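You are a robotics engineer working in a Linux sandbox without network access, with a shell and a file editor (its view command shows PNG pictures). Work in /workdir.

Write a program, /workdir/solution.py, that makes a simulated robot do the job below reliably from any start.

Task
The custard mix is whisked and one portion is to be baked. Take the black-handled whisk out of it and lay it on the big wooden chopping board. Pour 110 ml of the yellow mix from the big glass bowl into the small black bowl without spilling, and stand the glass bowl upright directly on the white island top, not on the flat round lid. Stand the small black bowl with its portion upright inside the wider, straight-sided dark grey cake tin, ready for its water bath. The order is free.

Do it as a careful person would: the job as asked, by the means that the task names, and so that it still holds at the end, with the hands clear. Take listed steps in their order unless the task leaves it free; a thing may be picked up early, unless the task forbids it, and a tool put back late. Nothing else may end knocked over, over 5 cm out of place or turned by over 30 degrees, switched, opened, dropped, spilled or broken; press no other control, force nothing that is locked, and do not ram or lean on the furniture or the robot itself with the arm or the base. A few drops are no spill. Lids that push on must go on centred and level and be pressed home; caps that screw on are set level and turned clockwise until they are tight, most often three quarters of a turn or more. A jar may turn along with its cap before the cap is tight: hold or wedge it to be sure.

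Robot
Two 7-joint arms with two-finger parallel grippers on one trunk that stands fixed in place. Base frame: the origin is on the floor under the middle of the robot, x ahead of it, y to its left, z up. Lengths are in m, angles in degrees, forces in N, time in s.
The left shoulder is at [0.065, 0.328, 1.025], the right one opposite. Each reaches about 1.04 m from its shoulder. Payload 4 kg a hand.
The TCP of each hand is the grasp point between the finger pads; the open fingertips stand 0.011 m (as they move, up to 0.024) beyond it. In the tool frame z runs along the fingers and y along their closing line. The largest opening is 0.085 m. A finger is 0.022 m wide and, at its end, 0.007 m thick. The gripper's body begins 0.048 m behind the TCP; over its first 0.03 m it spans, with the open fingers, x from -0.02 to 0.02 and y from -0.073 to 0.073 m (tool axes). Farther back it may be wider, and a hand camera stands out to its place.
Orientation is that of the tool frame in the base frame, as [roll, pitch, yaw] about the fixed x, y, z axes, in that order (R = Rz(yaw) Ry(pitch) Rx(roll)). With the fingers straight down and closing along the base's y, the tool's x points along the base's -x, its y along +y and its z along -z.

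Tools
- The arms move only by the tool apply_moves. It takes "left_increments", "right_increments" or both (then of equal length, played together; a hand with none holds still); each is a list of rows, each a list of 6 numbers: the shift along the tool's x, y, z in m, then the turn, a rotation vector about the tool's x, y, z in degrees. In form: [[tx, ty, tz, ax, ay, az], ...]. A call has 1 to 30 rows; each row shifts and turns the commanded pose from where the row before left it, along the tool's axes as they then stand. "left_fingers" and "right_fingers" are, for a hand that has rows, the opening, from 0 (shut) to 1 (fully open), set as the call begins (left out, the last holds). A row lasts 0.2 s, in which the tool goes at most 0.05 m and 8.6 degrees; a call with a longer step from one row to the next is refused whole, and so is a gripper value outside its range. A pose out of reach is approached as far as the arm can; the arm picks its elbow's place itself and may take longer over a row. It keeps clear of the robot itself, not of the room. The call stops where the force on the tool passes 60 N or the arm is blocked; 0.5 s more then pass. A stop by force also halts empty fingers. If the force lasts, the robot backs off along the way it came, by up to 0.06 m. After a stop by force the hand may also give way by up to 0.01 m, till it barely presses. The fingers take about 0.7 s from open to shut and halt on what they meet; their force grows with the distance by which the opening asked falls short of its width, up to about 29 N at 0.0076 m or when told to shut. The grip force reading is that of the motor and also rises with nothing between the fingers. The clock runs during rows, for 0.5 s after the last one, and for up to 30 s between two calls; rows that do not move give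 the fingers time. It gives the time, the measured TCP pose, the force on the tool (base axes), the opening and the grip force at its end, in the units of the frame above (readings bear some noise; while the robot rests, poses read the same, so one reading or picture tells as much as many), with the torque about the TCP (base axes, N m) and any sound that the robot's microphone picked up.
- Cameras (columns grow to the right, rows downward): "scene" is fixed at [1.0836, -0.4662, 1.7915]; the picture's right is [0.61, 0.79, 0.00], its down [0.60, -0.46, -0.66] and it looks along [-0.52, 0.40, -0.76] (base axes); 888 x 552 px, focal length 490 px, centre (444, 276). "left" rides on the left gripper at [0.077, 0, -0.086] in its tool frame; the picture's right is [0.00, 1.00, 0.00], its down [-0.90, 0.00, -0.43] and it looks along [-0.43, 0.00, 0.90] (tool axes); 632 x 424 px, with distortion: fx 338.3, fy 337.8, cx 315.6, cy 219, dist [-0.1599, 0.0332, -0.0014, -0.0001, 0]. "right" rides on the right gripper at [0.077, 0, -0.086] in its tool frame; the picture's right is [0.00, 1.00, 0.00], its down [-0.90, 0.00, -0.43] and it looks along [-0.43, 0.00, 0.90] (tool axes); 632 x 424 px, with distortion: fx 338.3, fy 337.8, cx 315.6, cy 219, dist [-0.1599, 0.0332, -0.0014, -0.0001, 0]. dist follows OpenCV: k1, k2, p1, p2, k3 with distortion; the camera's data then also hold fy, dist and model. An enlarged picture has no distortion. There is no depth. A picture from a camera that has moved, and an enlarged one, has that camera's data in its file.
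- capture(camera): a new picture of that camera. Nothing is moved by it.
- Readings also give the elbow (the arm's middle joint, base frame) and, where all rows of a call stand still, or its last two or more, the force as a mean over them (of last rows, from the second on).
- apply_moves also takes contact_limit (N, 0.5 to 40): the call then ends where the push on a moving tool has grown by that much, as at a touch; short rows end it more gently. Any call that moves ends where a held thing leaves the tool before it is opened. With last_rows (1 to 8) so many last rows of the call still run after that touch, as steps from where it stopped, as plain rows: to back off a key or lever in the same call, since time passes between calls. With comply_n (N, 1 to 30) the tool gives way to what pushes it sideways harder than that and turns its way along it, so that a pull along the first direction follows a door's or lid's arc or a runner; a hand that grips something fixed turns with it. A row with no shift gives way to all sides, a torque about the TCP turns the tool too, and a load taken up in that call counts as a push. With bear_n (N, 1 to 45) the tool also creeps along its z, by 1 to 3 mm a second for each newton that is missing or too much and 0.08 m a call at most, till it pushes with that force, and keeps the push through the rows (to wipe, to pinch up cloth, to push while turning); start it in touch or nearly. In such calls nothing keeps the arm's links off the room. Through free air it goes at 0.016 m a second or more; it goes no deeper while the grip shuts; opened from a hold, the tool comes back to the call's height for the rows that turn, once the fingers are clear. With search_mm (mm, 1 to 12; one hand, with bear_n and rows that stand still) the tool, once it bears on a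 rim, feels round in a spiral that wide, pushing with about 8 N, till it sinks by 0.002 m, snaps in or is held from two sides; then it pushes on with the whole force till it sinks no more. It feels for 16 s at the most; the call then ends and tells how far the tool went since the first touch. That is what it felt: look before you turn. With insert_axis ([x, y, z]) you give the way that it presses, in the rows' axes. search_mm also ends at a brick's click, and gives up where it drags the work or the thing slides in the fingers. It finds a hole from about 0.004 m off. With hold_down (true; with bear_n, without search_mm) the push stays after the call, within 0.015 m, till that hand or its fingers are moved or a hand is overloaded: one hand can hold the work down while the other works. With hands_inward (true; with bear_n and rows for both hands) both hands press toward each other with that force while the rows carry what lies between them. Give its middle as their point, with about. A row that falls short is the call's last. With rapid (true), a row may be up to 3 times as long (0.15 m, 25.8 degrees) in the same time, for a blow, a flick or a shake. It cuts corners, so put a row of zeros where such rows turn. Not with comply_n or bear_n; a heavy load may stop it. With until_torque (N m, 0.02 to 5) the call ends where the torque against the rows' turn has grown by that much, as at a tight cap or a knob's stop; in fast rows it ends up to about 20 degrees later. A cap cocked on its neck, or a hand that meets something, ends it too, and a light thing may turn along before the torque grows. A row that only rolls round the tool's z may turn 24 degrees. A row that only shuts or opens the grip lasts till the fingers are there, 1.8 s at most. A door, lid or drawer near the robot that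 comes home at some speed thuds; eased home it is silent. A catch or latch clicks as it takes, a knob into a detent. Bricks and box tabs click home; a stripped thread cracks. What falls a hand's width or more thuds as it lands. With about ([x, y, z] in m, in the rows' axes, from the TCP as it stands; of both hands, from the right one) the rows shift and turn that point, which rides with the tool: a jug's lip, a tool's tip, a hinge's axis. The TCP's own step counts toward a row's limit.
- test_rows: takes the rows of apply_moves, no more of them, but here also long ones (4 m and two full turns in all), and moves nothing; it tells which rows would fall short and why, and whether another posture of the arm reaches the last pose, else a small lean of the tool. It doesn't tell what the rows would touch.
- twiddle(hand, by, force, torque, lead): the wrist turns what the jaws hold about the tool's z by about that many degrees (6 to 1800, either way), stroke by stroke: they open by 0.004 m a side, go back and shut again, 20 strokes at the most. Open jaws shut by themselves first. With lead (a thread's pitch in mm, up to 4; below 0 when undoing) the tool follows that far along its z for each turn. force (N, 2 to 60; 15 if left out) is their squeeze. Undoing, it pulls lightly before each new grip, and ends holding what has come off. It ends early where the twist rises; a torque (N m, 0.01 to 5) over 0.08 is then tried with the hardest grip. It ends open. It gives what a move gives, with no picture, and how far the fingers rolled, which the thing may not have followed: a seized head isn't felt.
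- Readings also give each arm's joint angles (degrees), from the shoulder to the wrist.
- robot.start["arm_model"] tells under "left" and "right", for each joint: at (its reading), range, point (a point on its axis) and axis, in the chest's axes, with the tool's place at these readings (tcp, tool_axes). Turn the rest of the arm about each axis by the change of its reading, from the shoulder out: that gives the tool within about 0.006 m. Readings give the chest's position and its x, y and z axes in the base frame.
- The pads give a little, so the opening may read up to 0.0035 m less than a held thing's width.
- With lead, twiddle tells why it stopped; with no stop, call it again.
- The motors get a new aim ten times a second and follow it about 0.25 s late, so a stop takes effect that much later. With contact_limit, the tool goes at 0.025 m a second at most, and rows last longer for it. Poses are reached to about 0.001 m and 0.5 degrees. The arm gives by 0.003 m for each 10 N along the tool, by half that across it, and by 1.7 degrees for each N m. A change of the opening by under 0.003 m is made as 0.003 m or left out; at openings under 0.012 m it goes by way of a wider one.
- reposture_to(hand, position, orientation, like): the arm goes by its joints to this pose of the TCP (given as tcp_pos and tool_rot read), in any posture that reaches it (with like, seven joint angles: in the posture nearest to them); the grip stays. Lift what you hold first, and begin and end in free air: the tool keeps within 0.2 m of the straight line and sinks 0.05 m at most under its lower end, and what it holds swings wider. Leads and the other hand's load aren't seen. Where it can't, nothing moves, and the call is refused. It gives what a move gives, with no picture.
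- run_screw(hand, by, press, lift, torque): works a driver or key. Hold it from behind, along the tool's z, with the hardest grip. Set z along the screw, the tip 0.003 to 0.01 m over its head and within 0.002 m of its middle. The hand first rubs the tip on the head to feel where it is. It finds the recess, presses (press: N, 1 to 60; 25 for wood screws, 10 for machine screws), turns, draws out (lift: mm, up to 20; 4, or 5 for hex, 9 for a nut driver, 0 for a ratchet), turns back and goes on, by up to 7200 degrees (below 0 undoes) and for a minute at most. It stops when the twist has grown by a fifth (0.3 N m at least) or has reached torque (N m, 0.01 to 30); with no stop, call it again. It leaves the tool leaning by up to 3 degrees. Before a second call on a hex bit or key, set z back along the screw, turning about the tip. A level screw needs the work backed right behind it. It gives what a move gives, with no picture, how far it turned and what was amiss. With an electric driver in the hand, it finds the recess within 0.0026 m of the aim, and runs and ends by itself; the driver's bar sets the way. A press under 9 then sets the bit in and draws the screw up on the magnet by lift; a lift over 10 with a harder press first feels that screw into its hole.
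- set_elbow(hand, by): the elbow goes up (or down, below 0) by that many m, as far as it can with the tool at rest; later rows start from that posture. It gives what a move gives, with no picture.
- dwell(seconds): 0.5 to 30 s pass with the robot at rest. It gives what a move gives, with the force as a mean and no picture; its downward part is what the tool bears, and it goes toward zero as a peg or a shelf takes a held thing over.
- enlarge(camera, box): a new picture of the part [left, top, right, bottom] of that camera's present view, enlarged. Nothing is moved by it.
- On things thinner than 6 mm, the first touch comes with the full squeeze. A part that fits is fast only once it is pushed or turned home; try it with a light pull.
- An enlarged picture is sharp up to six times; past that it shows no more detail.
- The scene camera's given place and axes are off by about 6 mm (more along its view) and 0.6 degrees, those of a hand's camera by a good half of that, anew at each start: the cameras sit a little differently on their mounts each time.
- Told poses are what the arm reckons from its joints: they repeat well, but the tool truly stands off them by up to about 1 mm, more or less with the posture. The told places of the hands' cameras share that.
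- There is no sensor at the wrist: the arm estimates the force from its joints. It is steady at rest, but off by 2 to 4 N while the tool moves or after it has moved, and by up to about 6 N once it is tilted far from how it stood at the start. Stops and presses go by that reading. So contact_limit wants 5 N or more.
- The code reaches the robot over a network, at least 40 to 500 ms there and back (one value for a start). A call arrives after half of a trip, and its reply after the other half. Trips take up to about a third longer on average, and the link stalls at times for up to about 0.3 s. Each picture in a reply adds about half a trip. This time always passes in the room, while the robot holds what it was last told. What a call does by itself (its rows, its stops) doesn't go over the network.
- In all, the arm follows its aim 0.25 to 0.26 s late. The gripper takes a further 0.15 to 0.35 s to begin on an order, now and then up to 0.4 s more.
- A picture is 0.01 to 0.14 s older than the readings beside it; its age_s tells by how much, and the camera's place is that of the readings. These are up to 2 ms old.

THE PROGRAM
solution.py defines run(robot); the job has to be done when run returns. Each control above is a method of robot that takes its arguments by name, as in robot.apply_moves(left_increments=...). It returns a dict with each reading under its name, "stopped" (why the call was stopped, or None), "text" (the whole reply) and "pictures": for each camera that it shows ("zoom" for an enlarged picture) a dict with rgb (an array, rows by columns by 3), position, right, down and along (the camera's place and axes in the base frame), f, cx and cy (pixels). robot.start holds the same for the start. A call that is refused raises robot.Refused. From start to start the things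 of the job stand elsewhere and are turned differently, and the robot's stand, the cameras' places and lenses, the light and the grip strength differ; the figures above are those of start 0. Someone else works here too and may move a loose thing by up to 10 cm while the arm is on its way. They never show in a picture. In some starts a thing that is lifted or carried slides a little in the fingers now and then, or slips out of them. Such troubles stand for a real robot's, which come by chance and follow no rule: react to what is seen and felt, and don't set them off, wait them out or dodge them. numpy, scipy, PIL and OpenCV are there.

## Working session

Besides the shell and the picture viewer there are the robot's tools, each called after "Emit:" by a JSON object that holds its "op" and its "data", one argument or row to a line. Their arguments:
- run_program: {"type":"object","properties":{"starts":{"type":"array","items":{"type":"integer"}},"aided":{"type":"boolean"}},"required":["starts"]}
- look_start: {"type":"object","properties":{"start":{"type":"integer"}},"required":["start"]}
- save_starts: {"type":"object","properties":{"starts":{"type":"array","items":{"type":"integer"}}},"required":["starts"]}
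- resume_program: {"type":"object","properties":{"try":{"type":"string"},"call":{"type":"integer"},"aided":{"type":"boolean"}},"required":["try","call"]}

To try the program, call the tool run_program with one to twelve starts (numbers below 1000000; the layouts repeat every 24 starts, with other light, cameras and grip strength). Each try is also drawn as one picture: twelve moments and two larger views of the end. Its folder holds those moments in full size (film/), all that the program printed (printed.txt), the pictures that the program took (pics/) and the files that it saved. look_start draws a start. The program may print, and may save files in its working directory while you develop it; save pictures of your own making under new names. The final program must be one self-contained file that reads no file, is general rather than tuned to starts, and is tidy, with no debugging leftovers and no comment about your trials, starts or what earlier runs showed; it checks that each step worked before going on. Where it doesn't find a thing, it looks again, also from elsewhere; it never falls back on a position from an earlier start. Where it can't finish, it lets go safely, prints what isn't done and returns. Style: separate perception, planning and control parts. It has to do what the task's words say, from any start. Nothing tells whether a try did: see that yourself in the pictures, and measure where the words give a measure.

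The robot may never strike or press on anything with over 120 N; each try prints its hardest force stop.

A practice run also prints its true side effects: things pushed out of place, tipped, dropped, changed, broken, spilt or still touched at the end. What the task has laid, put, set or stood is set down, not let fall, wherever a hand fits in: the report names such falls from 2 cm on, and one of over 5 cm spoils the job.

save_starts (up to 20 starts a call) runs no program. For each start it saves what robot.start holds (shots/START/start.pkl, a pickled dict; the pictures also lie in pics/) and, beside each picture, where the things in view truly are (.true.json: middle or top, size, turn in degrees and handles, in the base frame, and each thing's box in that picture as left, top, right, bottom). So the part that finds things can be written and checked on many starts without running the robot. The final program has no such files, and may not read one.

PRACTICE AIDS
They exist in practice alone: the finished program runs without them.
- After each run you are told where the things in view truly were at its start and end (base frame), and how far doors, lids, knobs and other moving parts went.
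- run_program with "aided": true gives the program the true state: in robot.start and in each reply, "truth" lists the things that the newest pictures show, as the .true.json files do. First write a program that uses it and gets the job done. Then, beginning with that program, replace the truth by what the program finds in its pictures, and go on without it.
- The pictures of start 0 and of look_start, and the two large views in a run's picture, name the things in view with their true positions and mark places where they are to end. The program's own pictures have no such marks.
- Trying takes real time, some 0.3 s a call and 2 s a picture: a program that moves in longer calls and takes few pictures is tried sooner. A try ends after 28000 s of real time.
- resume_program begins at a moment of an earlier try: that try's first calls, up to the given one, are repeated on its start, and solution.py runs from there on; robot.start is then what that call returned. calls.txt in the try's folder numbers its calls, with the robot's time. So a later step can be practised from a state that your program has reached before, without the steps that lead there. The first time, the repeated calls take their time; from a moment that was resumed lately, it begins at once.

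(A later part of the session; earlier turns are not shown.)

```bash
cd /workdir; sed -n 330,640p src/3_control.py
```

```text
        self.lid, self.poured = None, 0.0

    # ---- finding things ----

    def search(self, what, guess, find):
        """Look for a thing where it is expected, then over the island with one hand and the other."""
        hands = HANDS if guess is None or guess[1] > 0.1 else HANDS[::-1]
        for hand, other in (hands, hands[::-1]):
            self.body.stand_by([other])
            expected = [] if guess is None else [np.append(guess[:2], TOP + 0.05)]
            for target in expected + survey_points(self.body.arms[hand]):
                view = self.body.look(hand, target)
                found = None if view is None else find(view, target, 0.18)
                if found is not None:
                    return found
        raise Trouble(f"the {what} was not found")

    def locate(self, vessel):
        self.places[vessel.name] = self.search(vessel.name, self.places[vessel.name], self.finders[vessel.name])
        return self.places[vessel.name]

    def locate_whisk(self, hand, targets):
        """Middle and direction of the whisk's handle, looked for from two sides at one point after the other."""
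        for target in targets:
            views = [self.body.look(hand, target + [0.0, side, 0.0]) for side in (-0.06, 0.06)]
            whisk = None if None in views else find_whisk(views, target[2])
            if whisk is not None:
                return whisk
        raise Trouble("the whisk was not found")

    # ---- the whisk ----

    def take_whisk(self, hand, handle, axis):
        """Grip the handle; returns the hand's pose, or None if the handle was not caught."""
        grip = whisk_grip(self.body.arms[hand], handle, axis, self.board, self.places[GLASS.name])
        if grip is None:
            raise Trouble("the whisk lies out of reach")
        above = shifted(grip, 0.055 * UP)
        if not self.body.travel({hand: above}, 0.75) or not handle_is_at(self.body.view(hand), handle, axis):
            return None
        self.body.move({hand: grip}, 0.01, contact_limit=8.0)
        if self.body.aim[hand][2, 3] < grip[2, 3] + 0.008:
            self.body.set_fingers([hand], 0.0)
            if self.holds_whisk(hand):
                return self.body.aim[hand]
            self.body.set_fingers([hand], 0.75)
        self.body.move({hand: above})
        return None

    def holds_whisk(self, hand):
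        return 0.012 < self.body.width(hand) < 0.04

    def lay_whisk(self, hand, grip, axis):
        """Lift the gripped whisk, let it drain and lay it on the board; tells whether it was held to the end."""
        body = self.body
        lift = whisk_lift(grip, axis, self.places[GLASS.name])
        goal = whisk_lay(body.arms[hand], lift[-1][:3, :3], axis, self.board)
        if goal is None:
            body.set_fingers([hand], 0.75)
            raise Trouble("the board lies out of reach")
        body.play({hand: lift})
        for _ in range(3):
            if not self.holds_whisk(hand) or body.move({hand: shifted(goal, (WHISK_CARRY - goal[2, 3]) * UP)}, 0.03):
                break
            board = find_board(body.view(hand), self.board[:3, 3], 0.12)
            if board is None or level_distance(board[:3, 3], self.board[:3, 3]) < 0.035:
                break
            goal, self.board = shifted(goal, board[:3, 3] - self.board[:3, 3]), board
        over = pose_of(np.append(body.aim[hand][:2, 3], goal[2, 3] + 0.025), goal[:3, :3])
        if self.holds_whisk(hand):
            body.move({hand: over}, 0.02)
        if not self.holds_whisk(hand):
            return False
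        body.move({hand: shifted(over, -0.04 * UP)}, 0.003, contact_limit=6.0)
        body.set_fingers([hand], 0.6)
        body.move({hand: body.aim[hand] @ pose_of([0.0, 0.0, -0.07])}, 0.02)
        return True

    def move_whisk(self):
        self.body.stand_by()
        self.board = self.search("chopping board", None if self.board is None else self.board[:3, 3], find_board)
        hand = "left" if self.board[1, 3] > 0.0 else "right"
        glass = self.places[GLASS.name]
        glass = self.locate(GLASS) if glass is None else glass
        targets = [glass + 0.16 * radial(azimuth) + 0.12 * UP for azimuth in (180.0, 120.0, 240.0, 60.0, 300.0, 0.0)]
        targets += [point + 0.02 * UP for point in survey_points(self.body.arms[hand])]
        likely, laid = [], False
        for tries_left in range(7, -1, -1):
            handle, axis = self.locate_whisk(hand, likely + targets)
            if lies_on(self.board, handle, axis) and (laid or tries_left < 2):
                return
            grip = self.take_whisk(hand, handle, axis) if tries_left else None
            if grip is not None:
                laid = self.lay_whisk(hand, grip, axis)
                below = np.append(self.body.tool(hand)[:2, 3], BOARD_TOP + 0.015)
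                likely = [handle] if level_distance(below, handle) < 0.1 else []
                likely += [below + [x, y, 0.0] for x, y in AROUND]
        raise Trouble("the whisk could not be laid on the board")

    # ---- the bowls ----

    def confirm(self, vessel, rim, hands):
        """Foot point of a standing bowl as the hands see it from over their grips; None if it has gone."""
        views = {hand: self.body.view(hand) for hand in hands}
        foot = rim[:3, 3] - rim_of(vessel)[1] * UP
        if vessel is BLACK:
            feet = [find_dark_vessel(view, BLACK, foot, 0.13) for view in views.values()]
            feet = [seen for seen in feet if seen is not None]
            return np.mean(feet, axis=0) if feet and level_distance(feet[0], feet[-1]) < 0.02 else None
        middles = rim_seen_by_each(views, rim)
        if middles is None:
            return None
        middle = np.mean(list(middles.values()), axis=0)
        for hand, seen in middles.items():
            self.body.calibrate(hand, seen, np.append(middle[:2], rim[2, 3]))
        return np.append(middle[:2], foot[2])

    def pinch(self, vessel, heading, grips):
        """Shut the fingers on a standing bowl's rim; returns the rim's pose, or None if it was not caught."""
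        body, pinch = self.body, PINCHES[vessel.name]

        def above(rim):
            return {hand: off_the_rim(vessel, rim, grip) for hand, grip in grips.items()}

        for _ in range(3):
            expected = self.places[vessel.name]
            rim = rim_frame(vessel, expected, heading)
            foot = self.confirm(vessel, rim, grips) if body.travel(above(rim), pinch.opening) else None
            if foot is None:
                return None
            self.places[vessel.name] = foot
            if level_distance(expected, foot) < 0.018:
                break
        else:
            return None
        rim = rim_frame(vessel, foot, heading)
        body.move(above(rim))
        if not body.move({hand: rim @ grip for hand, grip in grips.items()}, 0.01, contact_limit=8.0):
            body.set_fingers(grips, 0.0)
            if all(pinch.thinnest < body.width(hand) < 0.014 for hand in grips):
                return rim
            body.set_fingers(grips, pinch.opening)
        body.move(above(rim), 0.01)
        return None

    def take_glass(self):
        """Lift the glass bowl; if it slides in the fingers, it is stood back and gripped anew."""
        for tries_left in range(5, -1, -1):
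            self.body.stand_by()
            heading = glass_heading(self.body.arms, self.locate(GLASS))
            if heading is None:
                raise Trouble("the glass bowl stands out of reach")
            rim = self.pinch(GLASS, heading, GLASS_GRIPS)
            if rim is None:
                continue
            self.lid = self.places[GLASS.name] if self.lid is None else self.lid
            hold = GlassHold(self.body, rim)
            with suppress(Trouble):
                hold.lift()
                hold.inspect()
                if hold.sunk < 0.012 or tries_left < 3:
                    return hold
                hold.lower(self.places[GLASS.name], heading)
            hold.release()
        raise Trouble("the glass bowl could not be taken")

    def stand_glass(self, hold):
        """Stand the held glass bowl on a free part of the island top, or else back where it was."""
        home, facing = np.append(hold.origin[:2, 3], TOP), azimuth_of(hold.origin[:3, 0])
        keep_off = [(self.lid, LID_RADIUS + GLASS.outside[0, 0] + 0.018),
                    *((self.places[vessel.name], rim_of(vessel)[0] + 0.165) for vessel in (BLACK, TIN))]
        if tilt_of(hold.rim) > 10.0:
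            hold.carry(shifted(hold.rim, 0.012 * UP))
        hold.hover(home, facing)
        hold.inspect()
        places, clearance = clearance_map([hold.view(camera) for camera in ("scene", *HANDS)])
        spots = free_spots(places, clearance - 0.065, self.board, keep_off, home)
        if level_distance(home, self.lid) > keep_off[0][1]:
            spots = chain([home], spots)
        ways = ((spot, glass_heading(self.body.arms, spot)) for spot in spots)
        for spot, heading in chain(islice((way for way in ways if way[1] is not None), 3), [(home, facing)]):
            with suppress(Trouble):
                hold.lift()
                hold.hover(spot, heading)
                hold.inspect()
                if hold.lower(spot, heading):
                    self.places[GLASS.name] = spot
                    return

    @contextmanager
    def glass_in_hands(self):
        """Lift the glass bowl and, whatever happens meanwhile, stand it on the island top again."""
        hold = self.take_glass()
        try:
            yield hold
        finally:
            with suppress(Trouble):
                self.stand_glass(hold)
            hold.release()

    def set_black_bowl(self, hold, goal, track):
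        """Lower the held black bowl onto a foot point; returns where it stands, or None if it is still held up."""
        for _ in range(3):
            heading = black_bowl_heading(self.body.arms, hold.grips, goal)
            if heading is None:
                break
            hold.lift()
            hold.hover(goal, heading)
            seen = track(hold) if track else None
            if seen is not None and level_distance(seen, goal) > 0.008:
                goal = seen
            elif hold.lower(goal, heading):
                return goal
        return None

    def move_black_bowl(self, goal, attempt, track=None):
        """Stand the black bowl on a foot point, or else back where it was; track tells where that point now is."""
        start = self.locate(BLACK)
        neighbours = [(vessel, self.places[vessel.name]) for vessel in (GLASS, TIN)]
        ways = list(islice(black_bowl_ways(self.body.arms, start, goal, neighbours), 1 + attempt // 2))
        if not ways:
            raise Trouble("the black bowl stands out of reach")
        grips, heading = ways[-1]
        self.body.stand_by([hand for hand in HANDS if hand not in grips])
        rim = self.pinch(BLACK, heading, grips)
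        if rim is None:
            return
        hold = Hold(self.body, BLACK, grips, rim)
        with suppress(Trouble):
            if self.set_black_bowl(hold, goal, track) is None:
                self.set_black_bowl(hold, self.places[BLACK.name], None)
        self.places[BLACK.name] = np.append(hold.rim[:2, 3], TOP)
        hold.release()

    def make_room_to_pour(self):
        """Move the black bowl if the two hands could not pour into it where it stands."""
        def handy(foot):
            return pouring_heading(self.body.arms, foot, 40.0) is not None

        for attempt in range(4):
            bowl = self.locate(BLACK)
            if handy(bowl):
                return
            places, clearance = clearance_map([self.body.view(camera) for camera in ("scene", *HANDS)], bowl)
            keep_off = [(self.places[GLASS.name], LID_RADIUS + 0.07), (self.places[TIN.name], rim_of(TIN)[0] + 0.08)]
            spot = next(filter(handy, free_spots(places, clearance - 0.05, self.board, keep_off, bowl)), None)
            if spot is not None:
                self.move_black_bowl(spot, attempt)
        raise Trouble("there is no place to pour")

    def pour_portion(self):
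        for tries_left in (2, 1, 0):
            self.locate(TIN)
            self.make_room_to_pour()
            try:
                with self.glass_in_hands() as hold:
                    pour = Pour(hold, self.places[BLACK.name], self.poured)
                    try:
                        pour.run()
                    finally:
                        self.poured, self.places[BLACK.name] = pour.poured, pour.bowl
                return
            except Trouble:
                if not tries_left:
                    raise

    def check_glass(self):
        """See that the glass bowl stands clear of the lid, and move it if it does not."""
        for _ in range(3):
            if level_distance(self.locate(GLASS), self.lid) > LID_RADIUS + GLASS.outside[0, 0]:
                return
            with self.glass_in_hands():
                pass
        raise Trouble("no free place was found for the glass bowl")

    def stand_in_tin(self):
        def track(hold):
            now = find_dark_vessel(hold.view("scene"), TIN, tin)
            return None if now is None or before is None else floor + now - before

        for attempt in range(5):
            tin = self.locate(TIN)
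            floor, before = tin + TIN.inside[0, 1] * UP, find_dark_vessel(self.body.view("scene"), TIN, tin)
            self.move_black_bowl(floor, attempt, track)
            if self.search(TIN.name, self.places[BLACK.name], portion_in_tin):
                return
        raise Trouble("the black bowl could not be stood in the cake tin")


def run(robot):
    job = Job(robot)
    steps = [("the whisk is not on the board", job.move_whisk),
             ("the portion is not poured", job.pour_portion),
             ("the glass bowl does not stand on the island top", job.check_glass),
             ("the black bowl does not stand in the cake tin", job.stand_in_tin)]
    for index, (_, step) in enumerate(steps):
        try:
            step()
        except (Trouble, robot.Refused) as trouble:
            print(f"Stopped: {trouble}.")
            print("Not done:", "; ".join(undone for undone, _ in steps[index:]))
            break
    job.body.stand_by()
```

```bash
cd /workdir; cat src/1_perception.py
```

```text
# ======================================================================================
# Perception: from pictures to places and levels
# ======================================================================================

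WORK_AREA = (np.array([0.22, -0.62]), np.array([1.05, 0.62]))

BEAD, BEAD_WIDTH = 0.1145, 0.004      # radius and thickness of the glass bowl's rim

EDGE_INSET = 0.0012           # the blurred edge of a dark rim is seen this far inside it
WALL_STEP = 0.0002            # between the heights at which a wall is searched for the custard's shore

# The black bowl during the pour: where it stands, and what is in it once its floor is covered.
Sighting = namedtuple("Sighting", "foot volume")


def ramp(values, low, high):
    return np.clip((values - low) / (high - low), 0.0, 1.0)


class View:
    """A picture with its camera model. Whatever is hidden or outside the picture reads as NaN."""

    def __init__(self, picture, covers=(), mount_error=0.0):
        self.rgb = np.asarray(picture["rgb"], np.float32)
        self.age = picture.get("age_s", 0.0)
        self.origin = np.asarray(picture["position"], float) + mount_error
        self.axes = np.array([picture["right"], picture["down"], picture["along"]], float)
        self.focal = np.array([picture["f"], picture.get("fy", picture["f"])], float)
        self.centre = np.array([picture["cx"], picture["cy"]], float)
        self.dist = np.asarray(picture.get("dist", np.zeros(5)), float)
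        self.size = np.array(self.rgb.shape[1::-1])
        self.hidden = np.zeros(self.rgb.shape[:2], np.uint8)
        for corners in covers:
            pixels = self.project(corners, clip=True)
            cv2.fillConvexPoly(self.hidden, cv2.convexHull(pixels.round().astype(np.int32)), 1)

    def project(self, points, clip=False):
        local = (np.asarray(points, float) - self.origin) @ self.axes.T
        flat = local[..., :2] / np.maximum(local[..., 2:], 1e-3)
        spread = (flat ** 2).sum(-1, keepdims=True)
        k1, k2, p1, p2, k3 = self.dist
        near = np.minimum(spread, 2.2)
        skew = 2 * flat.prod(-1, keepdims=True) * [p1, p2] + (near + 2 * flat ** 2) * [p2, p1]
        bent = flat * (1 + near * (k1 + near * (k2 + near * k3))) + np.where(spread < 2.2, skew, 0.0)
        pixels = self.centre + self.focal * bent
        return np.clip(pixels, -1e4, 1e4) if clip else np.where(local[..., 2:] > 0.01, pixels, -1e4)

    def rays(self, pixels):
        matrix = np.array([[self.focal[0], 0, self.centre[0]], [0, self.focal[1], self.centre[1]], [0, 0, 1]])
        flat = cv2.undistortPoints(np.asarray(pixels, float).reshape(-1, 1, 2), matrix, self.dist)[:, 0]
        return unit(np.column_stack([flat, np.ones(len(flat))]) @ self.axes)

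    def sample(self, image, points):
        pixels = np.clip(self.project(points), -1e4, 1e4).astype(np.float32)
        shape = pixels.shape[:-1]
        pixels = pixels.reshape(-1, shape[-1], 2)
        values = cv2.remap(image, pixels, None, cv2.INTER_LINEAR, borderMode=cv2.BORDER_CONSTANT,
                           borderValue=float("nan"))
        return values.reshape(shape)

    def masked(self, image):
        return np.where(self.hidden, np.nan, image).astype(np.float32)

    @cached_property
    def smooth(self):
        return cv2.GaussianBlur(self.rgb, (0, 0), 0.8) + 1.0

    @cached_property
    def white(self):
        """Brightness of the lit island top."""
        return float(np.percentile(self.smooth[::4, ::4].max(-1), 92))

    @cached_property
    def light(self):
        """Logarithm of the brightness, 0 for the lit island top."""
        return self.masked(np.log((self.smooth.max(-1) + 10.0) / (self.white + 10.0)))

    @cached_property
    def shade(self):
        """Like light, but from all three colours, which shows clear glass against a glaring top."""
        return self.masked(np.log((self.smooth.mean(-1) + 10.0) / (self.white + 10.0)))

    @cached_property
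    def yellow(self):
        red, green, blue = cv2.split(self.smooth)
        return self.masked(ramp(green / red, 0.58, 0.66) * ramp(blue / green, 0.70, 0.50)
                           * ramp(red / self.white, 0.25, 0.40))

    @cached_property
    def wood(self):
        red, green, blue = cv2.split(self.smooth)
        return self.masked(ramp(green / red, 0.70, 0.64) * ramp(blue / green, 0.62, 0.52)
                           * ramp(red / self.white, 0.22, 0.32))

    @cached_property
    def busy(self):
        """Strength of the edges, per pixel."""
        shade = np.log(cv2.GaussianBlur(self.smooth.mean(-1), (0, 0), 0.8) + 10.0)
        return self.masked(np.hypot(cv2.Sobel(shade, -1, 1, 0), cv2.Sobel(shade, -1, 0, 1)) / 8.0)

    @cached_property
    def bare(self):
        """1 where the picture shows plain white top."""
        pale = self.smooth.min(-1) > np.maximum(0.38 * self.white, 0.62 * self.smooth.max(-1))
        return self.masked(pale & (np.nan_to_num(self.busy, nan=1.0) < 0.035))


def finger_corners(tool, opening):
    """Corners of a box around each finger of a hand."""
    gap = opening / 2
    tip = 0.029 - 0.013 * (opening / 0.085) ** 2
    outline = [(0.014, gap - 0.004, tip), (0.014, gap + 0.015, tip), (0.016, gap - 0.004, tip - 0.05),
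               (0.016, gap + 0.024, tip - 0.04)]
    links = [(0.016, gap - 0.004, tip - 0.05), (0.024, gap + 0.02, tip - 0.04), (0.024, 0.078, -0.05),
             (0.024, 0.0, -0.05)]
    return [carried(tool, [(end * x, side * y, z) for x, y, z in part for end in (-1, 1)])
            for side in (-1, 1) for part in (outline, links)]


def hull_of(vessel, rim, margin=0.005):
    """Points around a vessel whose rim has the given pose."""
    spokes = radial(np.arange(0.0, 360.0, 10.0))
    return carried(rim, np.concatenate([(radius + margin) * spokes + (height - rim_of(vessel)[1]) * UP
                                        for radius, height in vessel.outside[[0, -2, -1]]]))


def grid_over(area, step, height):
    xs, ys = (np.arange(low, high + step / 2, step) for low, high in zip(*area))
    return np.stack([*np.meshgrid(xs, ys, indexing="ij"), np.full((len(xs), len(ys)), height)], -1)


def area_around(point, reach):
    return WORK_AREA if point is None else (point[:2] - reach, point[:2] + reach)


def mean_seen(values, unseen):
    """Mean along the last axis, with a fixed value for what is out of sight."""
    return np.nan_to_num(values, nan=unseen).mean(-1)


def best_of(places, scores):
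    index = np.unravel_index(np.argmax(scores), scores.shape)
    return places[index].copy(), float(scores[index])


# ---- rims ----------------------------------------------------------------------------

def rim_rays(view, image, rim, radius, azimuths, reach, least):
    """Rays to the edge near a circle where the image gets brighter outward."""
    offsets = np.linspace(-reach, reach, 41)
    spokes = radial(azimuths)
    profile = view.sample(image, carried(rim, (radius + offsets)[:, None] * spokes[:, None]))
    width = max(1.0, 0.0004 / (offsets[1] - offsets[0]))
    slope = np.nan_to_num(gaussian_filter1d(profile, width, axis=1, order=1, mode="nearest"))
    peak = slope[:, 1:-1].argmax(1) + 1
    rows = np.arange(len(peak))
    before, top, after = (slope[rows, peak + k] for k in (-1, 0, 1))
    fine = np.clip(0.5 * (before - after) / np.minimum(before - 2 * top + after, -1e-9), -1, 1)
    found = offsets[peak] + fine * (offsets[1] - offsets[0])
    strong = top / (offsets[1] - offsets[0]) * 0.001 > least
    return (carried(rim, (radius + found)[:, None] * spokes) - view.origin)[strong]


def plane_radius(origin, rays, rim):
    """How far from the middle of a rim the rays cross its plane."""
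    normal, offset = rim[:3, 2], rim[:3, 3] - origin
    return np.linalg.norm(rays * ((offset @ normal) / (rays @ normal))[..., None] - offset, axis=-1)


def fit_rim(sights, radius, place, slack, reaches, least):
    """Fit a circle to its edges in one or more views.

    sights are (view, image, azimuths); place makes the circle's pose of the unknowns, which start at
    zero and are expected within slack. Returns the pose and the share of the edge that agrees with it.
    """
    slack = np.asarray(slack, float)
    unknowns = np.zeros(len(slack))
    for reach in reaches:
        rim = place(unknowns * slack)
        edges = [(view.origin, rim_rays(view, image, rim, radius, azimuths, reach, least))
                 for view, image, azimuths in sights]

        def misfit(trial):
            pose = place(trial * slack)
            gaps = [plane_radius(origin, rays, pose) - radius for origin, rays in edges]
            return np.concatenate([*gaps, 0.0005 * trial]) * 1000.0

        fit = least_squares(misfit, unknowns, loss="cauchy", f_scale=max(0.4, reach * 120), max_nfev=25)
        unknowns = fit.x
    agreeing = np.sum(np.abs(fit.fun[:-len(slack)]) < 1.3)
    return place(unknowns * slack), agreeing / max(1, sum(len(azimuths) for _, _, azimuths in sights))


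# ---- the dark vessels ----------------------------------------------------------------

def outline_of(view, vessel, feet, azimuths):
    """Outline of upright vessels as seen in the plane of their rim, and where the rim itself forms it."""
    spokes = radial(azimuths)
    radii, heights = vessel.outside.T
    eye = view.origin[2] - feet.reshape(-1, 3)[0, 2]
    scales = (eye - heights[-1]) / (eye - heights)
    middles = view.origin + scales[:, None] * (feet[..., None, :] + heights[:, None] * UP - view.origin)
    widest = (middles @ spokes.T + (scales * radii)[:, None]).argmax(-2)
    middle = np.take_along_axis(middles, widest[..., None], axis=-2)
    return middle + (scales * radii)[widest][..., None] * spokes, widest == len(radii) - 1


def spot_dark_vessel(view, vessel, area, floor=TOP, step=0.008):
    """Likeliest foot point of a dark vessel within an area, and a score from 0 to 1."""
    feet = grid_over(area, step, floor)
    azimuths = np.arange(0.0, 360.0, 12.0)
    outline, _ = outline_of(view, vessel, feet, azimuths)
    margin = step * radial(azimuths)
    outer, inner = view.sample(view.light, outline + margin), view.sample(view.light, outline - margin)
    deeper = view.sample(view.light, outline - 1.8 * margin)
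    dark = ramp(np.fmax(inner, deeper), -0.45, -0.75)
    return best_of(feet, mean_seen(ramp(outer - inner, 0.1, 0.5) * dark, 0.15))


def fit_dark_rim(view, vessel, rim, slack, reaches=(0.010, 0.004, 0.002)):
    """Refine the place of a dark vessel's rim; slack tells how far it may be off along x, y and z."""
    azimuths = np.arange(0.0, 360.0, 3.0)
    radius, height = rim_of(vessel)
    _, against_top = outline_of(view, vessel, rim[:3, 3] - height * UP, azimuths)
    return fit_rim([(view, view.light, azimuths[against_top])], radius - EDGE_INSET,
                   lambda shift: pose_of(rim[:3, 3] + shift), slack, reaches, 0.08)


def find_dark_vessel(view, vessel, near=None, reach=0.15, floor=TOP):
    """Foot point of the black bowl or the cake tin, or None."""
    foot, score = spot_dark_vessel(view, vessel, area_around(near, reach), floor)
    if score < 0.4:
        return None
    rim, agreeing = fit_dark_rim(view, vessel, rim_frame(vessel, foot), (0.02, 0.02, 1e-5))
    return np.append(rim[:2, 3], floor) if agreeing > 0.3 else None


# ---- the glass bowl ------------------------------------------------------------------

def spot_custard(view, area, radius):
    """Middle of a round yellow pool of about that radius, and a score from 0 to 1."""
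    places = grid_over(area, 0.008, TOP + 0.04)
    spokes = radius * radial(np.arange(0.0, 360.0, 20.0))
    pool = np.concatenate([share * spokes for share in (0.35, 0.63, 0.83)])
    around = np.concatenate([share * spokes for share in (1.15, 1.45)])
    inside = mean_seen(view.sample(view.yellow, places[..., None, :] + pool), 0.3)
    outside = mean_seen(view.sample(view.yellow, places[..., None, :] + around), 0.15)
    return best_of(places, inside - outside)


def bead_strengths(view, rim, azimuths, offsets, blur):
    """How well the picture shows the two edges of the glass bowl's rim, at offsets across its expected line."""
    points = carried(rim, BEAD * radial(azimuths))
    normals = unit(np.cross(radial(azimuths + 90.0) @ rim[:3, :3].T, points - view.origin))
    step = offsets[1] - offsets[0]
    profile = view.sample(view.shade, points[:, None] + offsets[:, None] * normals[:, None])
    edges = np.nan_to_num(np.abs(gaussian_filter1d(profile, 0.0005 / step, axis=1, order=1))) * 0.001 / step
    edges /= gaussian_filter1d(edges, 0.002 / step, axis=1) + 0.015
    inner, outer = (np.roll(edges, side * round(BEAD_WIDTH / 2 / step), axis=1) for side in (1, -1))
    return gaussian_filter1d(np.sqrt(inner * outer), blur / step, axis=1), points, normals


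def front_arc(hand, beyond):
    """Azimuths of the glass bowl's rim from in front of a hand's fingers to that far beyond the lip."""
    return np.arange(-beyond, 73.0, 3.0) * (1.0 if hand == "left" else -1.0)


def fit_glass_rim(sights, rim, spans):
    """Pose of the glass bowl's rim near a guess, and how well the pictures bear it out.

    sights are (view, azimuths); spans tell how far it may be off along its x, y and z and about its x and y.
    """
    spans = np.asarray(spans, float)
    count = {2: 31, 3: 17, 4: 11, 5: 9}[np.count_nonzero(spans)]
    grid = np.stack(np.meshgrid(*(np.linspace(-1, 1, count) if span else [0.0] for span in spans)), -1).reshape(-1, 5)
    offsets = np.arange(-0.045, 0.045, 0.0004)
    moved = np.zeros(5)
    for scale, blur in ((1.0, 0.0015), (0.4, 0.0008), (0.15, 0.0004)):
        trials = grid * scale * spans
        support = 0.0
        for view, azimuths in sights:
            strengths, points, normals = bead_strengths(view, rim, azimuths, offsets, blur)
            levers = np.column_stack([normals @ rim[:3, :3],
                                      np.radians(np.cross(points - rim[:3, 3], normals) @ rim[:3, :2])])
            cells = np.clip((trials @ levers.T - offsets[0]) / 0.0004 + 0.5, 0, len(offsets) - 1).astype(int)
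            support = support + strengths[np.arange(len(azimuths)), cells].mean(1) / len(sights)
        best = np.argmax(support - 0.02 * ((moved + grid * scale) ** 2).sum(1))
        moved += grid[best] * scale
        rim = rim @ pose_of(trials[best, :3], turn([*trials[best, 3:], 0.0]))
    return rim, float(support[best])


def find_glass(view, near=None, reach=0.15):
    """Foot point of the standing glass bowl, or None."""
    pool, score = spot_custard(view, area_around(near, reach), 0.087)
    if score < 0.3:
        return None
    foot = np.append(pool[:2], TOP + LID_FLOOR)
    rim, support = fit_glass_rim([(view, np.arange(0.0, 360.0, 4.0))], rim_frame(GLASS, foot), (0.03, 0.03, 0, 0, 0))
    return np.append(rim[:2, 3], foot[2]) if support > 0.35 else None


def rim_seen_by_each(views, rim):
    """Middle of the standing glass bowl's rim as each hand sees it from over its grip; None if it has gone."""
    fits = {hand: fit_glass_rim([(views[hand], front_arc(hand, 90.0))], rim, (0.022, 0.022, 0.008, 0, 0))
            for hand in HANDS}
    middles = {hand: seen[:3, 3] for hand, (seen, support) in fits.items() if support > 0.8}
    return middles if len(middles) == 2 and level_distance(*middles.values()) < 0.025 else None


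def find_held_glass(views, rim):
    """Pose of the rim of the glass bowl between the hands, where it may have swung or sunk; or None."""
    sights = [(views[hand], front_arc(hand, 54.0)) for hand in HANDS]
    best = (None, 0.8)
    for seen in (rim, shifted(rim, -0.015 * UP)):
        for _ in range(4):
            guess = seen
            seen, support = fit_glass_rim(sights, guess, (0.009, 0.004, 0.009, 5.0, 7.0))
            if np.all(np.array(pose_gap(guess, seen)) < [0.005, 3.5]):
                break
        best = max(best, (seen, support), key=lambda fit: fit[1])
        if support > 1.1:
            break
    return best[0]


def black_bowl_under_lip(views, foot):
    """Foot point of the black bowl as seen past and through the held glass bowl; None if it has gone."""
    fits = [fit_dark_rim(view, BLACK, rim_frame(BLACK, foot), (0.02, 0.02, 1e-5)) for view in views.values()]
    middles = [rim[:2, 3] for rim, agreeing in fits if agreeing > 0.24 and level_distance(rim[:3, 3], foot) < 0.025]
    return np.append(np.mean(middles, axis=0), foot[2]) if middles else None


# ---- levels --------------------------------------------------------------------------

def wall_of(view, vessel, rim, azimuths):
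    """Points up the inner wall at each azimuth: in the rim's frame, and in the base frame where in sight."""
    heights = np.arange(vessel.inside[0, 1], vessel.inside[-1, 1], WALL_STEP)
    radii = np.interp(heights, vessel.inside[:, 1], vessel.inside[:, 0])
    local = radii[:, None] * radial(azimuths)[:, None] + (heights - rim_of(vessel)[1])[:, None] * UP
    wall = carried(rim, local)
    in_sight = plane_radius(view.origin, wall - view.origin, rim) < vessel.inside[-1, 0] + 0.0005
    return local, np.where(in_sight[..., None], wall, view.origin)


def fall_of(profiles, blur):
    """How much the values fall for each mm up the wall."""
    slope = gaussian_filter1d(profiles, blur / WALL_STEP, axis=1, order=1, mode="nearest")
    return np.nan_to_num(-slope) * 0.001 / WALL_STEP


def custard_in_glass(views, rim):
    """Volume of custard in the held glass bowl, or None."""
    shore = []
    for hand, azimuths in (("left", np.arange(-50.0, 15.0, 2.0)), ("right", np.arange(-15.0, 50.0, 2.0))):
        local, wall = wall_of(views[hand], GLASS, rim, azimuths)
        fall = fall_of(views[hand].sample(views[hand].yellow, wall), 0.0006)
        shore.extend(local[np.arange(len(fall)), fall.argmax(1)][fall.max(1) > 0.17])
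    return volume_below(GLASS, np.median(shore @ rim[2, :3]), tilt_of(rim)) if len(shore) > 15 else None


def custard_in_black_bowl(view, foot):
    """What a close view shows of the black bowl near a foot point; None if it is not there.

    The shore is the highest sharp line that runs level round the wall and has custard under it. Shadows
    and glints on the custard lie lower, and its mirror image on the wall is dim and has no sharp edge.
    """
    rim, agreeing = fit_dark_rim(view, BLACK, rim_frame(BLACK, foot), (0.02, 0.02, 0.001))
    if agreeing < 0.15:
        return None
    foot = np.append(rim[:2, 3], foot[2])
    local, wall = wall_of(view, BLACK, rim, azimuth_of(foot - view.origin) + np.arange(-80.0, 80.1))
    red, green, blue = (view.sample(view.masked(channel), wall) for channel in cv2.split(view.smooth))
    glow = np.log(np.maximum((red + green) / 2 - blue, 0.0) + 25.0)
    custard = np.nan_to_num(ramp(blue / red, 0.75, 0.6) * ramp(red / view.white, 0.2, 0.3))
    edges = ramp(fall_of(glow, 0.0004) - fall_of(glow, 0.0012), 0.0, 0.04) * np.roll(custard, 8, axis=1)
    votes = gaussian_filter1d(edges.sum(0), 2.0)
    strong = np.flatnonzero(votes > max(15.0, 0.3 * votes.max()))
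    if not len(strong):
        return Sighting(foot, None)
    shore = max(strong[strong > strong[-1] - 11], key=votes.__getitem__)
    return Sighting(foot, volume_below(BLACK, local[0, shore, 2]))


def portion_in_tin(view, near, reach):
    """Whether a pool as small as the black bowl's lies within the cake tin; None if the tin is not seen."""
    tin = find_dark_vessel(view, TIN, near, reach)
    if tin is None:
        return None
    pool, score = spot_custard(view, area_around(tin, 0.1), 0.05)
    return score > 0.35 and level_distance(pool, tin) < 0.05


# ---- the board, the whisk and the free top -------------------------------------------

def find_board(view, near=None, reach=0.15, least=0.45):
    """Pose of the middle of the chopping board's top, with x across its short side, or None."""
    low, high = area_around(near, reach)
    step = 0.008
    half = np.linalg.norm(high - low) / 2 + 0.3
    square = grid_over((np.full(2, -half), np.full(2, half)), step, 0.0)
    inner = tuple(int(side / step) // 2 * 2 + 1 for side in BOARD_SIZE[::-1])
    outer = tuple(cells + 12 for cells in inner)
    best = (least, None)
    for heading in np.arange(-90.0, 90.0, 3.0):
        axes = tipped(heading, 0.0)
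        places = carried(pose_of(np.append((low + high) / 2, BOARD_TOP), axes), square)
        wood = np.nan_to_num(view.sample(view.wood, places), nan=0.3)
        on, around = (cv2.boxFilter(wood, -1, size, normalize=False) for size in (inner, outer))
        scores = on / np.prod(inner) - 0.5 * (around - on) / (np.prod(outer) - np.prod(inner))
        within = np.all((places[..., :2] >= low) & (places[..., :2] <= high), -1)
        middle, score = best_of(places, np.where(within, scores, 0.0))
        if score > best[0]:
            best = (score, pose_of(middle, axes))
    return best[1]


def dark_bars(view, darkest, distance):
    """Dark, oblong blobs about as thick as the handle: the rays to the two ends of each, and its width as an angle."""
    def thicker_than(mask, width):
        size = int(width * view.focal[0] / distance) // 2 * 2 + 1
        return cv2.morphologyEx(mask, cv2.MORPH_OPEN, cv2.getStructuringElement(cv2.MORPH_ELLIPSE, (size, size)))

    dark = (np.nan_to_num(view.light, nan=-9.0) < darkest).astype(np.uint8)
    dark = cv2.morphologyEx(dark, cv2.MORPH_CLOSE, np.ones((5, 5), np.uint8))
    slim = thicker_than(dark & ~thicker_than(dark, 0.06) & ~view.hidden, 0.016)
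    bars = []
    for contour in cv2.findContours(slim, cv2.RETR_EXTERNAL, cv2.CHAIN_APPROX_NONE)[0]:
        pixels = contour[:, 0].astype(float)
        if pixels.min() < 2 or np.any(pixels.max(0) > view.size - 3):
            continue
        local = view.rays(pixels) @ view.axes.T
        flat = local[:, :2] / local[:, 2:]
        middle = flat.mean(0)
        along, across = np.linalg.svd(flat - middle, full_matrices=False)[2]
        length, width = (flat - middle) @ along, (flat - middle) @ across
        if np.ptp(length) > 1.8 * np.ptp(width):
            inset = 0.25 * np.ptp(width)
            ends = [np.append(middle + along * end, 1.0) for end in (length.min() + inset, length.max() - inset)]
            bars.append((unit(np.array(ends) @ view.axes), np.ptp(width)))
    return bars


def meeting_point(origins, rays):
    """The point nearest to two rays, and how far apart they pass."""
    depths = np.linalg.lstsq(np.column_stack([rays[0], -rays[1]]), origins[1] - origins[0], rcond=None)[0]
    points = [origin + depth * ray for origin, depth, ray in zip(origins, depths, rays)]
    return (points[0] + points[1]) / 2, np.linalg.norm(points[0] - points[1])


def wires_beyond(views, front, axis):
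    """Share of the fan beyond a handle's front end that the pictures show full of thin lines."""
    spread = axis + np.linspace(-0.2, 0.2, 21)[:, None] * unit(np.cross(UP, axis))
    fan = front + np.linspace(0.025, 0.085, 20)[:, None, None] * spread
    return np.mean([np.nan_to_num(ramp(view.sample(view.busy, fan), 0.012, 0.03), nan=0.2) for view in views])


def find_whisk(views, height):
    """Middle of the whisk's handle and the direction toward its wires, from two views; or None.

    The rear of the handle may be lost against something dark, so it is reckoned from the front.
    """
    origins = [view.origin for view in views]
    full = HANDLE_LENGTH - 0.012
    best = (3.0, None)
    for darkest in (-0.75, -0.95, -1.15):
        bars = [dark_bars(view, darkest, view.origin[2] - height) for view in views]
        for (rays_a, width), (rays_b, _), order_a, order_b in product(*bars, (1, -1), (1, -1)):
            (rear, rear_gap), (front, front_gap) = (meeting_point(origins, pair)
                                                    for pair in zip(rays_a[::order_a], rays_b[::order_b]))
            length, axis = np.linalg.norm(front - rear), unit(front - rear)
            handle = front - axis * full / 2
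            thickness = width * ((handle - origins[0]) @ views[0].axes[2])
            misfit = np.linalg.norm([front_gap / 0.004, rear_gap / 0.012, (thickness - HANDLE_WIDTH) / 0.005,
                                     (length - full) / (0.008 if length > full else 0.022)])
            heights = np.array([handle[2], handle[2] + 0.17 * axis[2]]) - TOP
            if misfit < best[0] and 0.006 < heights.min() and heights.max() < 0.2:
                amiss = max(0.0, 0.8 - wires_beyond(views, front, axis), wires_beyond(views, rear, -axis) - 0.5)
                misfit = np.hypot(misfit, amiss / 0.1)
                best = min(best, (misfit, (handle, axis)), key=lambda candidate: candidate[0])
    return best[1]


def handle_is_at(view, handle, axis):
    """Whether a close view shows the dark handle along that line."""
    line = handle + np.linspace(-0.03, 0.035, 14)[:, None] * axis
    across = np.array([-0.006, 0.0, 0.006])[:, None, None] * unit(np.cross(axis, handle - view.origin))
    return np.mean(np.nan_to_num(view.sample(view.light, line + across), nan=-1.0) < -0.55) > 0.85


def clearance_map(views, bowl=None):
    """Places on the island top, and how far each is from anything but plain top or the given black bowl."""
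    step = 0.004
    places = grid_over((WORK_AREA[0], WORK_AREA[1] + [0.15, 0.0]), step, TOP)
    bare = np.any([np.nan_to_num(view.sample(view.bare, places)) > 0.5 for view in views], axis=0)
    if bowl is not None:
        bare |= (level_distance(places, bowl) < rim_of(BLACK)[0] + 0.015) & (places[..., 0] > bowl[0] - 0.04)
    _, labels, stats, _ = cv2.connectedComponentsWithStats((~bare).astype(np.uint8))
    bare |= (stats[:, cv2.CC_STAT_AREA] < 8)[labels]
    padded = np.pad(bare, 1).astype(np.uint8)
    return places, step * cv2.distanceTransform(padded, cv2.DIST_L2, 5)[1:-1, 1:-1]
```

```bash
cd /workdir; cat dev/build.sh dev/wrap.py dev/x4.py dev/x5.py dev/psim.py; ls; ls runs 2>/dev/null | tail -30
```

```text
#!/bin/bash
# build.sh final | wet | dry
cd /workdir
cat src/0_head.py src/1_perception.py src/2_planning.py src/3_control.py > solution.py
if [ "$1" != final ]; then echo "_DRY = $([ "$1" = dry ] && echo True || echo False)" >> solution.py; cat dev/wrap.py >> solution.py; [ -n "$2" ] && cat "$2" >> solution.py; fi
python3 -c "import solution" && wc -l solution.py; rm -rf __pycache__

# ---------------- dev wrapper ----------------
import pickle as _pk, time as _tm, traceback as _tb
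np.set_printoptions(suppress=True, precision=3, linewidth=200)
_S = {'n': 0, 'truth': {}, 'meta': {}}
def _f(x):
    if isinstance(x, np.ndarray):
        if x.shape == (4, 4): return 'P%s r%s' % (x[:3, 3].round(4), turn_vector(x[:3, :3]).round(1))
        return str(x.round(4)) if x.size < 10 else 'arr'
    if isinstance(x, (tuple, list)): return '(' + ', '.join(_f(v) for v in x) + ')'
    if isinstance(x, float): return '%.3f' % x
    return str(x)[:80]
class _Proxy:
    def __init__(s, r): s.r = r; s.start = r.start; s.Refused = r.Refused; s.note(r.start)
    def note(s, r):
        for t in r.get('truth') or []:
            key = t['name'] + ('' if 'centre' in t else '_top'); v = (t.get('centre', t.get('top')), t.get('tilt'), t.get('handles'))
            if _S['truth'].get(key) != v and t['name'] in ('whisk', 'glass mixing bowl', 'black bowl', 'cake tin', 'chopping board', 'bowl lid'): print('      TRUTH', key, *[a for a in v if a is not None])
            _S['truth'][key] = v
    def __getattr__(s, name):
        def call(**k):
            r = getattr(s.r, name)(**k); _S['n'] += 1
            ex = [l for l in r['text'].split('\n') if l and not l.startswith(('left_', 'right_', 'time_s', 'chest', 'left joints', 'right joints'))]
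            if name in ('capture', 'enlarge'):
                p = list(r['pictures'].values())[0]
                print('%3d        %s %s %s' % (_S['n'], name, k['camera'], k.get('box', '')), (list(r), r['text']) if _S['n'] < 8 else '')
                _pk.dump(({**p, 'rgb': cv2.imencode('.png', p['rgb'])[1] if _KEEP else None}, r.get('truth'), _S['state']), open('v%03d.pkl' % _S['n'], 'wb'))
            else:
                _S['state'] = r
                hs = [h for h in HANDS if h + '_increments' in k or k.get('hand') == h]
                print('%3d %6.1f %s' % (_S['n'], r['time_s'], name[:6]), *['%s n%d %s F%s w%.4f J%s' % (h[0], len(k.get(h + '_increments', [])), r[h + '_tcp_pos'], [round(v) for v in r[h + '_contact_force']], r[h + '_grip_width'], [round(v) for v in r[h + '_joint angles']]) for h in hs], ex or '', ('STOP ' + r['stopped']) if r['stopped'] else '')
            s.note(r); return r
        return call
def _log(name, owner=None):
    g = globals(); fn = getattr(owner, name) if owner else g[name]
    def w(*a, **k):
        t = _tm.process_time(); out = fn(*a, **k)
        print('      %s%s -> %s [%.2fs]' % (name, ' ' + a[1].name if len(a) > 1 and isinstance(a[1], Vessel) else '', _f(out), _tm.process_time() - t)); return out
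    if owner: setattr(owner, name, w)
    else: g[name] = w
for _n in ('spot_dark_vessel', 'fit_dark_rim', 'spot_custard', 'fit_glass_rim', 'black_bowl_under_lip', 'custard_in_glass', 'custard_in_black_bowl', 'find_board', 'find_whisk', 'handle_is_at', 'lies_on', 'pouring_heading', 'black_bowl_heading', 'glass_heading', 'portion_in_tin'): _log(_n)
_log('sink', Hold); _log('poured', Flow); _log('wanted_tilt', Flow)
_KEEP = True
def _note(name):
    fn = getattr(Flow, name)
    def w(self, *a): print('      FLOW', name, *[None if x is None else round(float(x), 2) for x in a]); return fn(self, *a)
    setattr(Flow, name, w)
for _n in ('__init__', 'saw', 'tipped'): _note(_n)
_insp = GlassHold.inspect
def _in(self): _insp(self); print('      SUNK %.4f' % self.sunk)
GlassHold.inspect = _in
_prun = Pour.run
def _pr(self):
    try: _prun(self)
    finally: print('RESULT poured %.1f fill %s heading %s tilt %.1f trip %.2f looks %d' % (self.poured, self.hold.fill, self.heading, self.tilt, self.body.trip, self.looks))
Pour.run = _pr
_tinit = Trouble.__init__
def _ti(self, *a): print('RESULT trouble at call', _S['n'], *a); _tinit(self, *a)
Trouble.__init__ = _ti
_run = run
def run(robot):
    if _DRY:
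        def dry(self):
            global brimming_tilt
            old = brimming_tilt; brimming_tilt = lambda v: old(v) - 4
            try: self.line_up()
            finally: brimming_tilt = old
            flow = Flow(self.hold.fill, 0, self.body.time, self.tilt); self.sight(flow); self.sight(flow); self.poured = 110
        Pour.run = dry
        g = globals(); g['portion_in_tin'] = lambda *a: True
    import contextlib
    with open('log.txt', 'w', buffering=1) as fh, contextlib.redirect_stdout(fh):
        try: _run(_Proxy(robot))
        except Exception: print(_tb.format_exc())
    print(''.join([l for l in open('log.txt') if l.startswith(('Stopped', 'Not done', 'Traceback', 'RESULT')) or 'Error' in l]))
_KEYS = {(0.3335, 0.1742, 1.191): 3, (0.3155, 0.2046, 1.2223): 8, (0.3235, 0.192, 1.1912): 5, (0.2902, 0.2392, 1.2541): 9, (0.2701, 0.261, 1.2598): 2, (0.3732, 0.2684, 1.1913): 11, (0.3145, 0.2058, 1.218): 6, (0.3407, 0.3088, 1.2195): 7, (0.3552, 0.2922, 1.2265): 0, (0.3128, 0.209, 1.2283): 10, (0.3816, 0.2568, 1.1909): 4, (0.3823, 0.2551, 1.191): 1}
def _which(robot): return _KEYS.get(tuple(robot.start["left_tcp_pos"]), -1)
_V = {0:(.045,0,15),1:(.045,0,0),2:(.045,.02,0),3:(.045,.035,0),4:(.045,.02,15),5:(.045,.035,15),6:(.045,.03,-8),7:(.09,.03,0),8:(.09,0,33),9:(.07,.04,10),10:(.03,.02,0),11:(.09,.04,20)}
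_lay = Job.lay_whisk
def _l(self, hand, grip, axis):
    if _S.get('dropped'): return _lay(self, hand, grip, axis)
    _S['dropped'] = True
    rise, fwd, rot = _V[_S['start']]; print('RESULT variant', rise, fwd, rot)
    goal = pose_of(grip[:3, 3] + rise * UP + fwd * radial(azimuth_of(axis)), turn(unit(np.cross(axis, UP)) * rot) @ grip[:3, :3])
    self.body.move({hand: goal}, 0.012); self.body.set_fingers([hand], 0.5); self.body.wait(1.0)
    print('RESULT after', _S['truth'].get('whisk'))
    return False
Job.lay_whisk = _l
Job.pour_portion = Job.check_glass = Job.stand_in_tin = lambda self: None
_r2 = run
def run(robot):
    _S['start'] = _which(robot); _r2(robot)
def _dump(self):
    body = self.body; start = self.locate(BLACK); body.stand_by(['right'])
    grips = {'left': rim_grip(BLACK, 90., 25.)}
    rim = self.pinch(BLACK, 0.5 * body.arms['left'].bearing(start), grips)
    hold = Hold(body, BLACK, grips, rim); hold.lift()
    for spot, az, h in product(([.33, .35, 1.16], [.45, .4, 1.18]), (0, 180), (-80, -40)):
        rims = [pose_of(spot, turn(radial(az + h + 90.) * t) @ tipped(h, 0)) for t in np.arange(0, 136, 15.)]
        if body.arms['left'].reaches([r @ hold.grips['left'] for r in rims]): break
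    else: print('RESULT no way'); return
    print('RESULT dump', spot, az, h)
    hold.carry(rims[0])
    hold.play([q for a, b in zip(rims, rims[1:]) for q in straight(a, b, spin=5.)]); body.wait(5.0)
    body.view('left'); hold.play([q for a, b in zip(rims[::-1], rims[-2::-1]) for q in straight(a, b, spin=8.)]); body.wait(2.0); body.view('left')
    body.stand_by = lambda *a: None
Job.check_glass = lambda self: None
Job.stand_in_tin = _dump
import sys,time
for f in('0_head','1_perception','2_planning','3_control'): exec(open(f'src/{f}.py').read())
class World:
    def __init__(s,rng,fill,err,rate,expo,trip,lag,before):
        s.rng,s.fill,s.rate,s.expo,s.trip,s.lag=rng,fill+err+before,rate,expo,trip,lag
        s.t=0;s.gone=s.shown=before;s.hist=[(0,before)];s.tl=[(0,brimming_tilt(fill)-2)];s.state={'time_s':0};s.peak=0;s.flowing=0;s.q=0
    def adv(s,d):
        for _ in range(int(round(d/.02))):
            s.t+=.02;tilt=np.interp(s.t,*np.transpose(s.tl));E=max(0,s.fill-s.gone-np.interp(tilt,TILTS,CAPACITIES));q=s.rate*(E/50)**s.expo
            s.gone+=.02*q;s.peak=max(s.peak,q);s.flowing+=.02*(q>.05);s.shown+=(s.gone-s.shown)*.02/s.lag;s.hist.append((s.t,s.shown))
    @property
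    def time(s): return s.t
    def wait(s,d): s.adv(d+s.trip)
class P(Pour):
    def __init__(s,w,fill): s.body=w;s.fill=fill;s.tilt=w.tl[0][1];s.poured=w.gone;s.looks=0;s.bias=w.rng.normal(0,1.5,2)
    def line_up(s): pass
    def sight(s,flow):
        w=s.body;w.adv(w.trip/2);s.looks+=1;v=np.interp(w.t-.5-.07,*np.transpose(w.hist));taken=w.t-.07;w.adv(w.trip+.2)
        vol=None if v<w.rng.uniform(22,32) or w.rng.random()<.05 else v-.33*max(0,60-v)+s.bias[s.looks%2]+w.rng.normal(0,3)
        flow.saw(taken,vol)
        if V: print('%5.1f tilt %.2f true %5.1f seen %s'%(w.t,s.tilt,w.gone,vol and round(vol)),np.round(flow.poured(w.t),1))
        return Sighting(None,vol)
    def tip(s,flow,tilt,rows):
        w=s.body;w.adv(w.trip/2);w.tl+=[(w.t+.25,s.tilt),(w.t+.25+.2*rows,tilt+w.rng.normal(0,.04))];w.adv(.2*rows+.5);s.tilt=tilt;r=w.t-.25;flow.tipped(r-.2*rows,r,tilt);w.adv(w.trip/2)
V=len(sys.argv)>2;before=float(sys.argv[1])
R=[]
for k in ([int(sys.argv[2])] if V else range(50)):
    rng=np.random.default_rng(k);a=(rng.uniform(450,720),rng.normal(-50,45),32*np.exp(rng.normal(0,.35)),rng.uniform(1.0,1.6),rng.uniform(.05,.65),rng.uniform(.8,1.6),before)
    w=World(rng,*a);p=P(w,a[0])
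    try: p.run();m=''
    except Trouble as e: m=str(e)
    w.adv(2);R.append((w.gone,w.t,w.flowing,w.peak))
    if abs(w.gone-110)>5 or m or V: print(k,np.round(a,2),'-> %.1f told %.1f t %.1f peak %.0f'%(w.gone,p.poured,w.t,w.peak),m)
print(np.mean(R,0),np.std(R,0))
dev
pics
runs
shots
solution.py
src
start0
014_start4
014_start5
014_start6
014_start7
014_start8
014_start9
015_start0
015_start1
015_start10
015_start11
015_start2
015_start3
015_start4
015_start5
015_start6
015_start7
015_start8
015_start9
016_start24
016_start25
016_start26
016_start27
016_start28
016_start29
016_start30
016_start31
016_start32
016_start33
016_start34
016_start35
```

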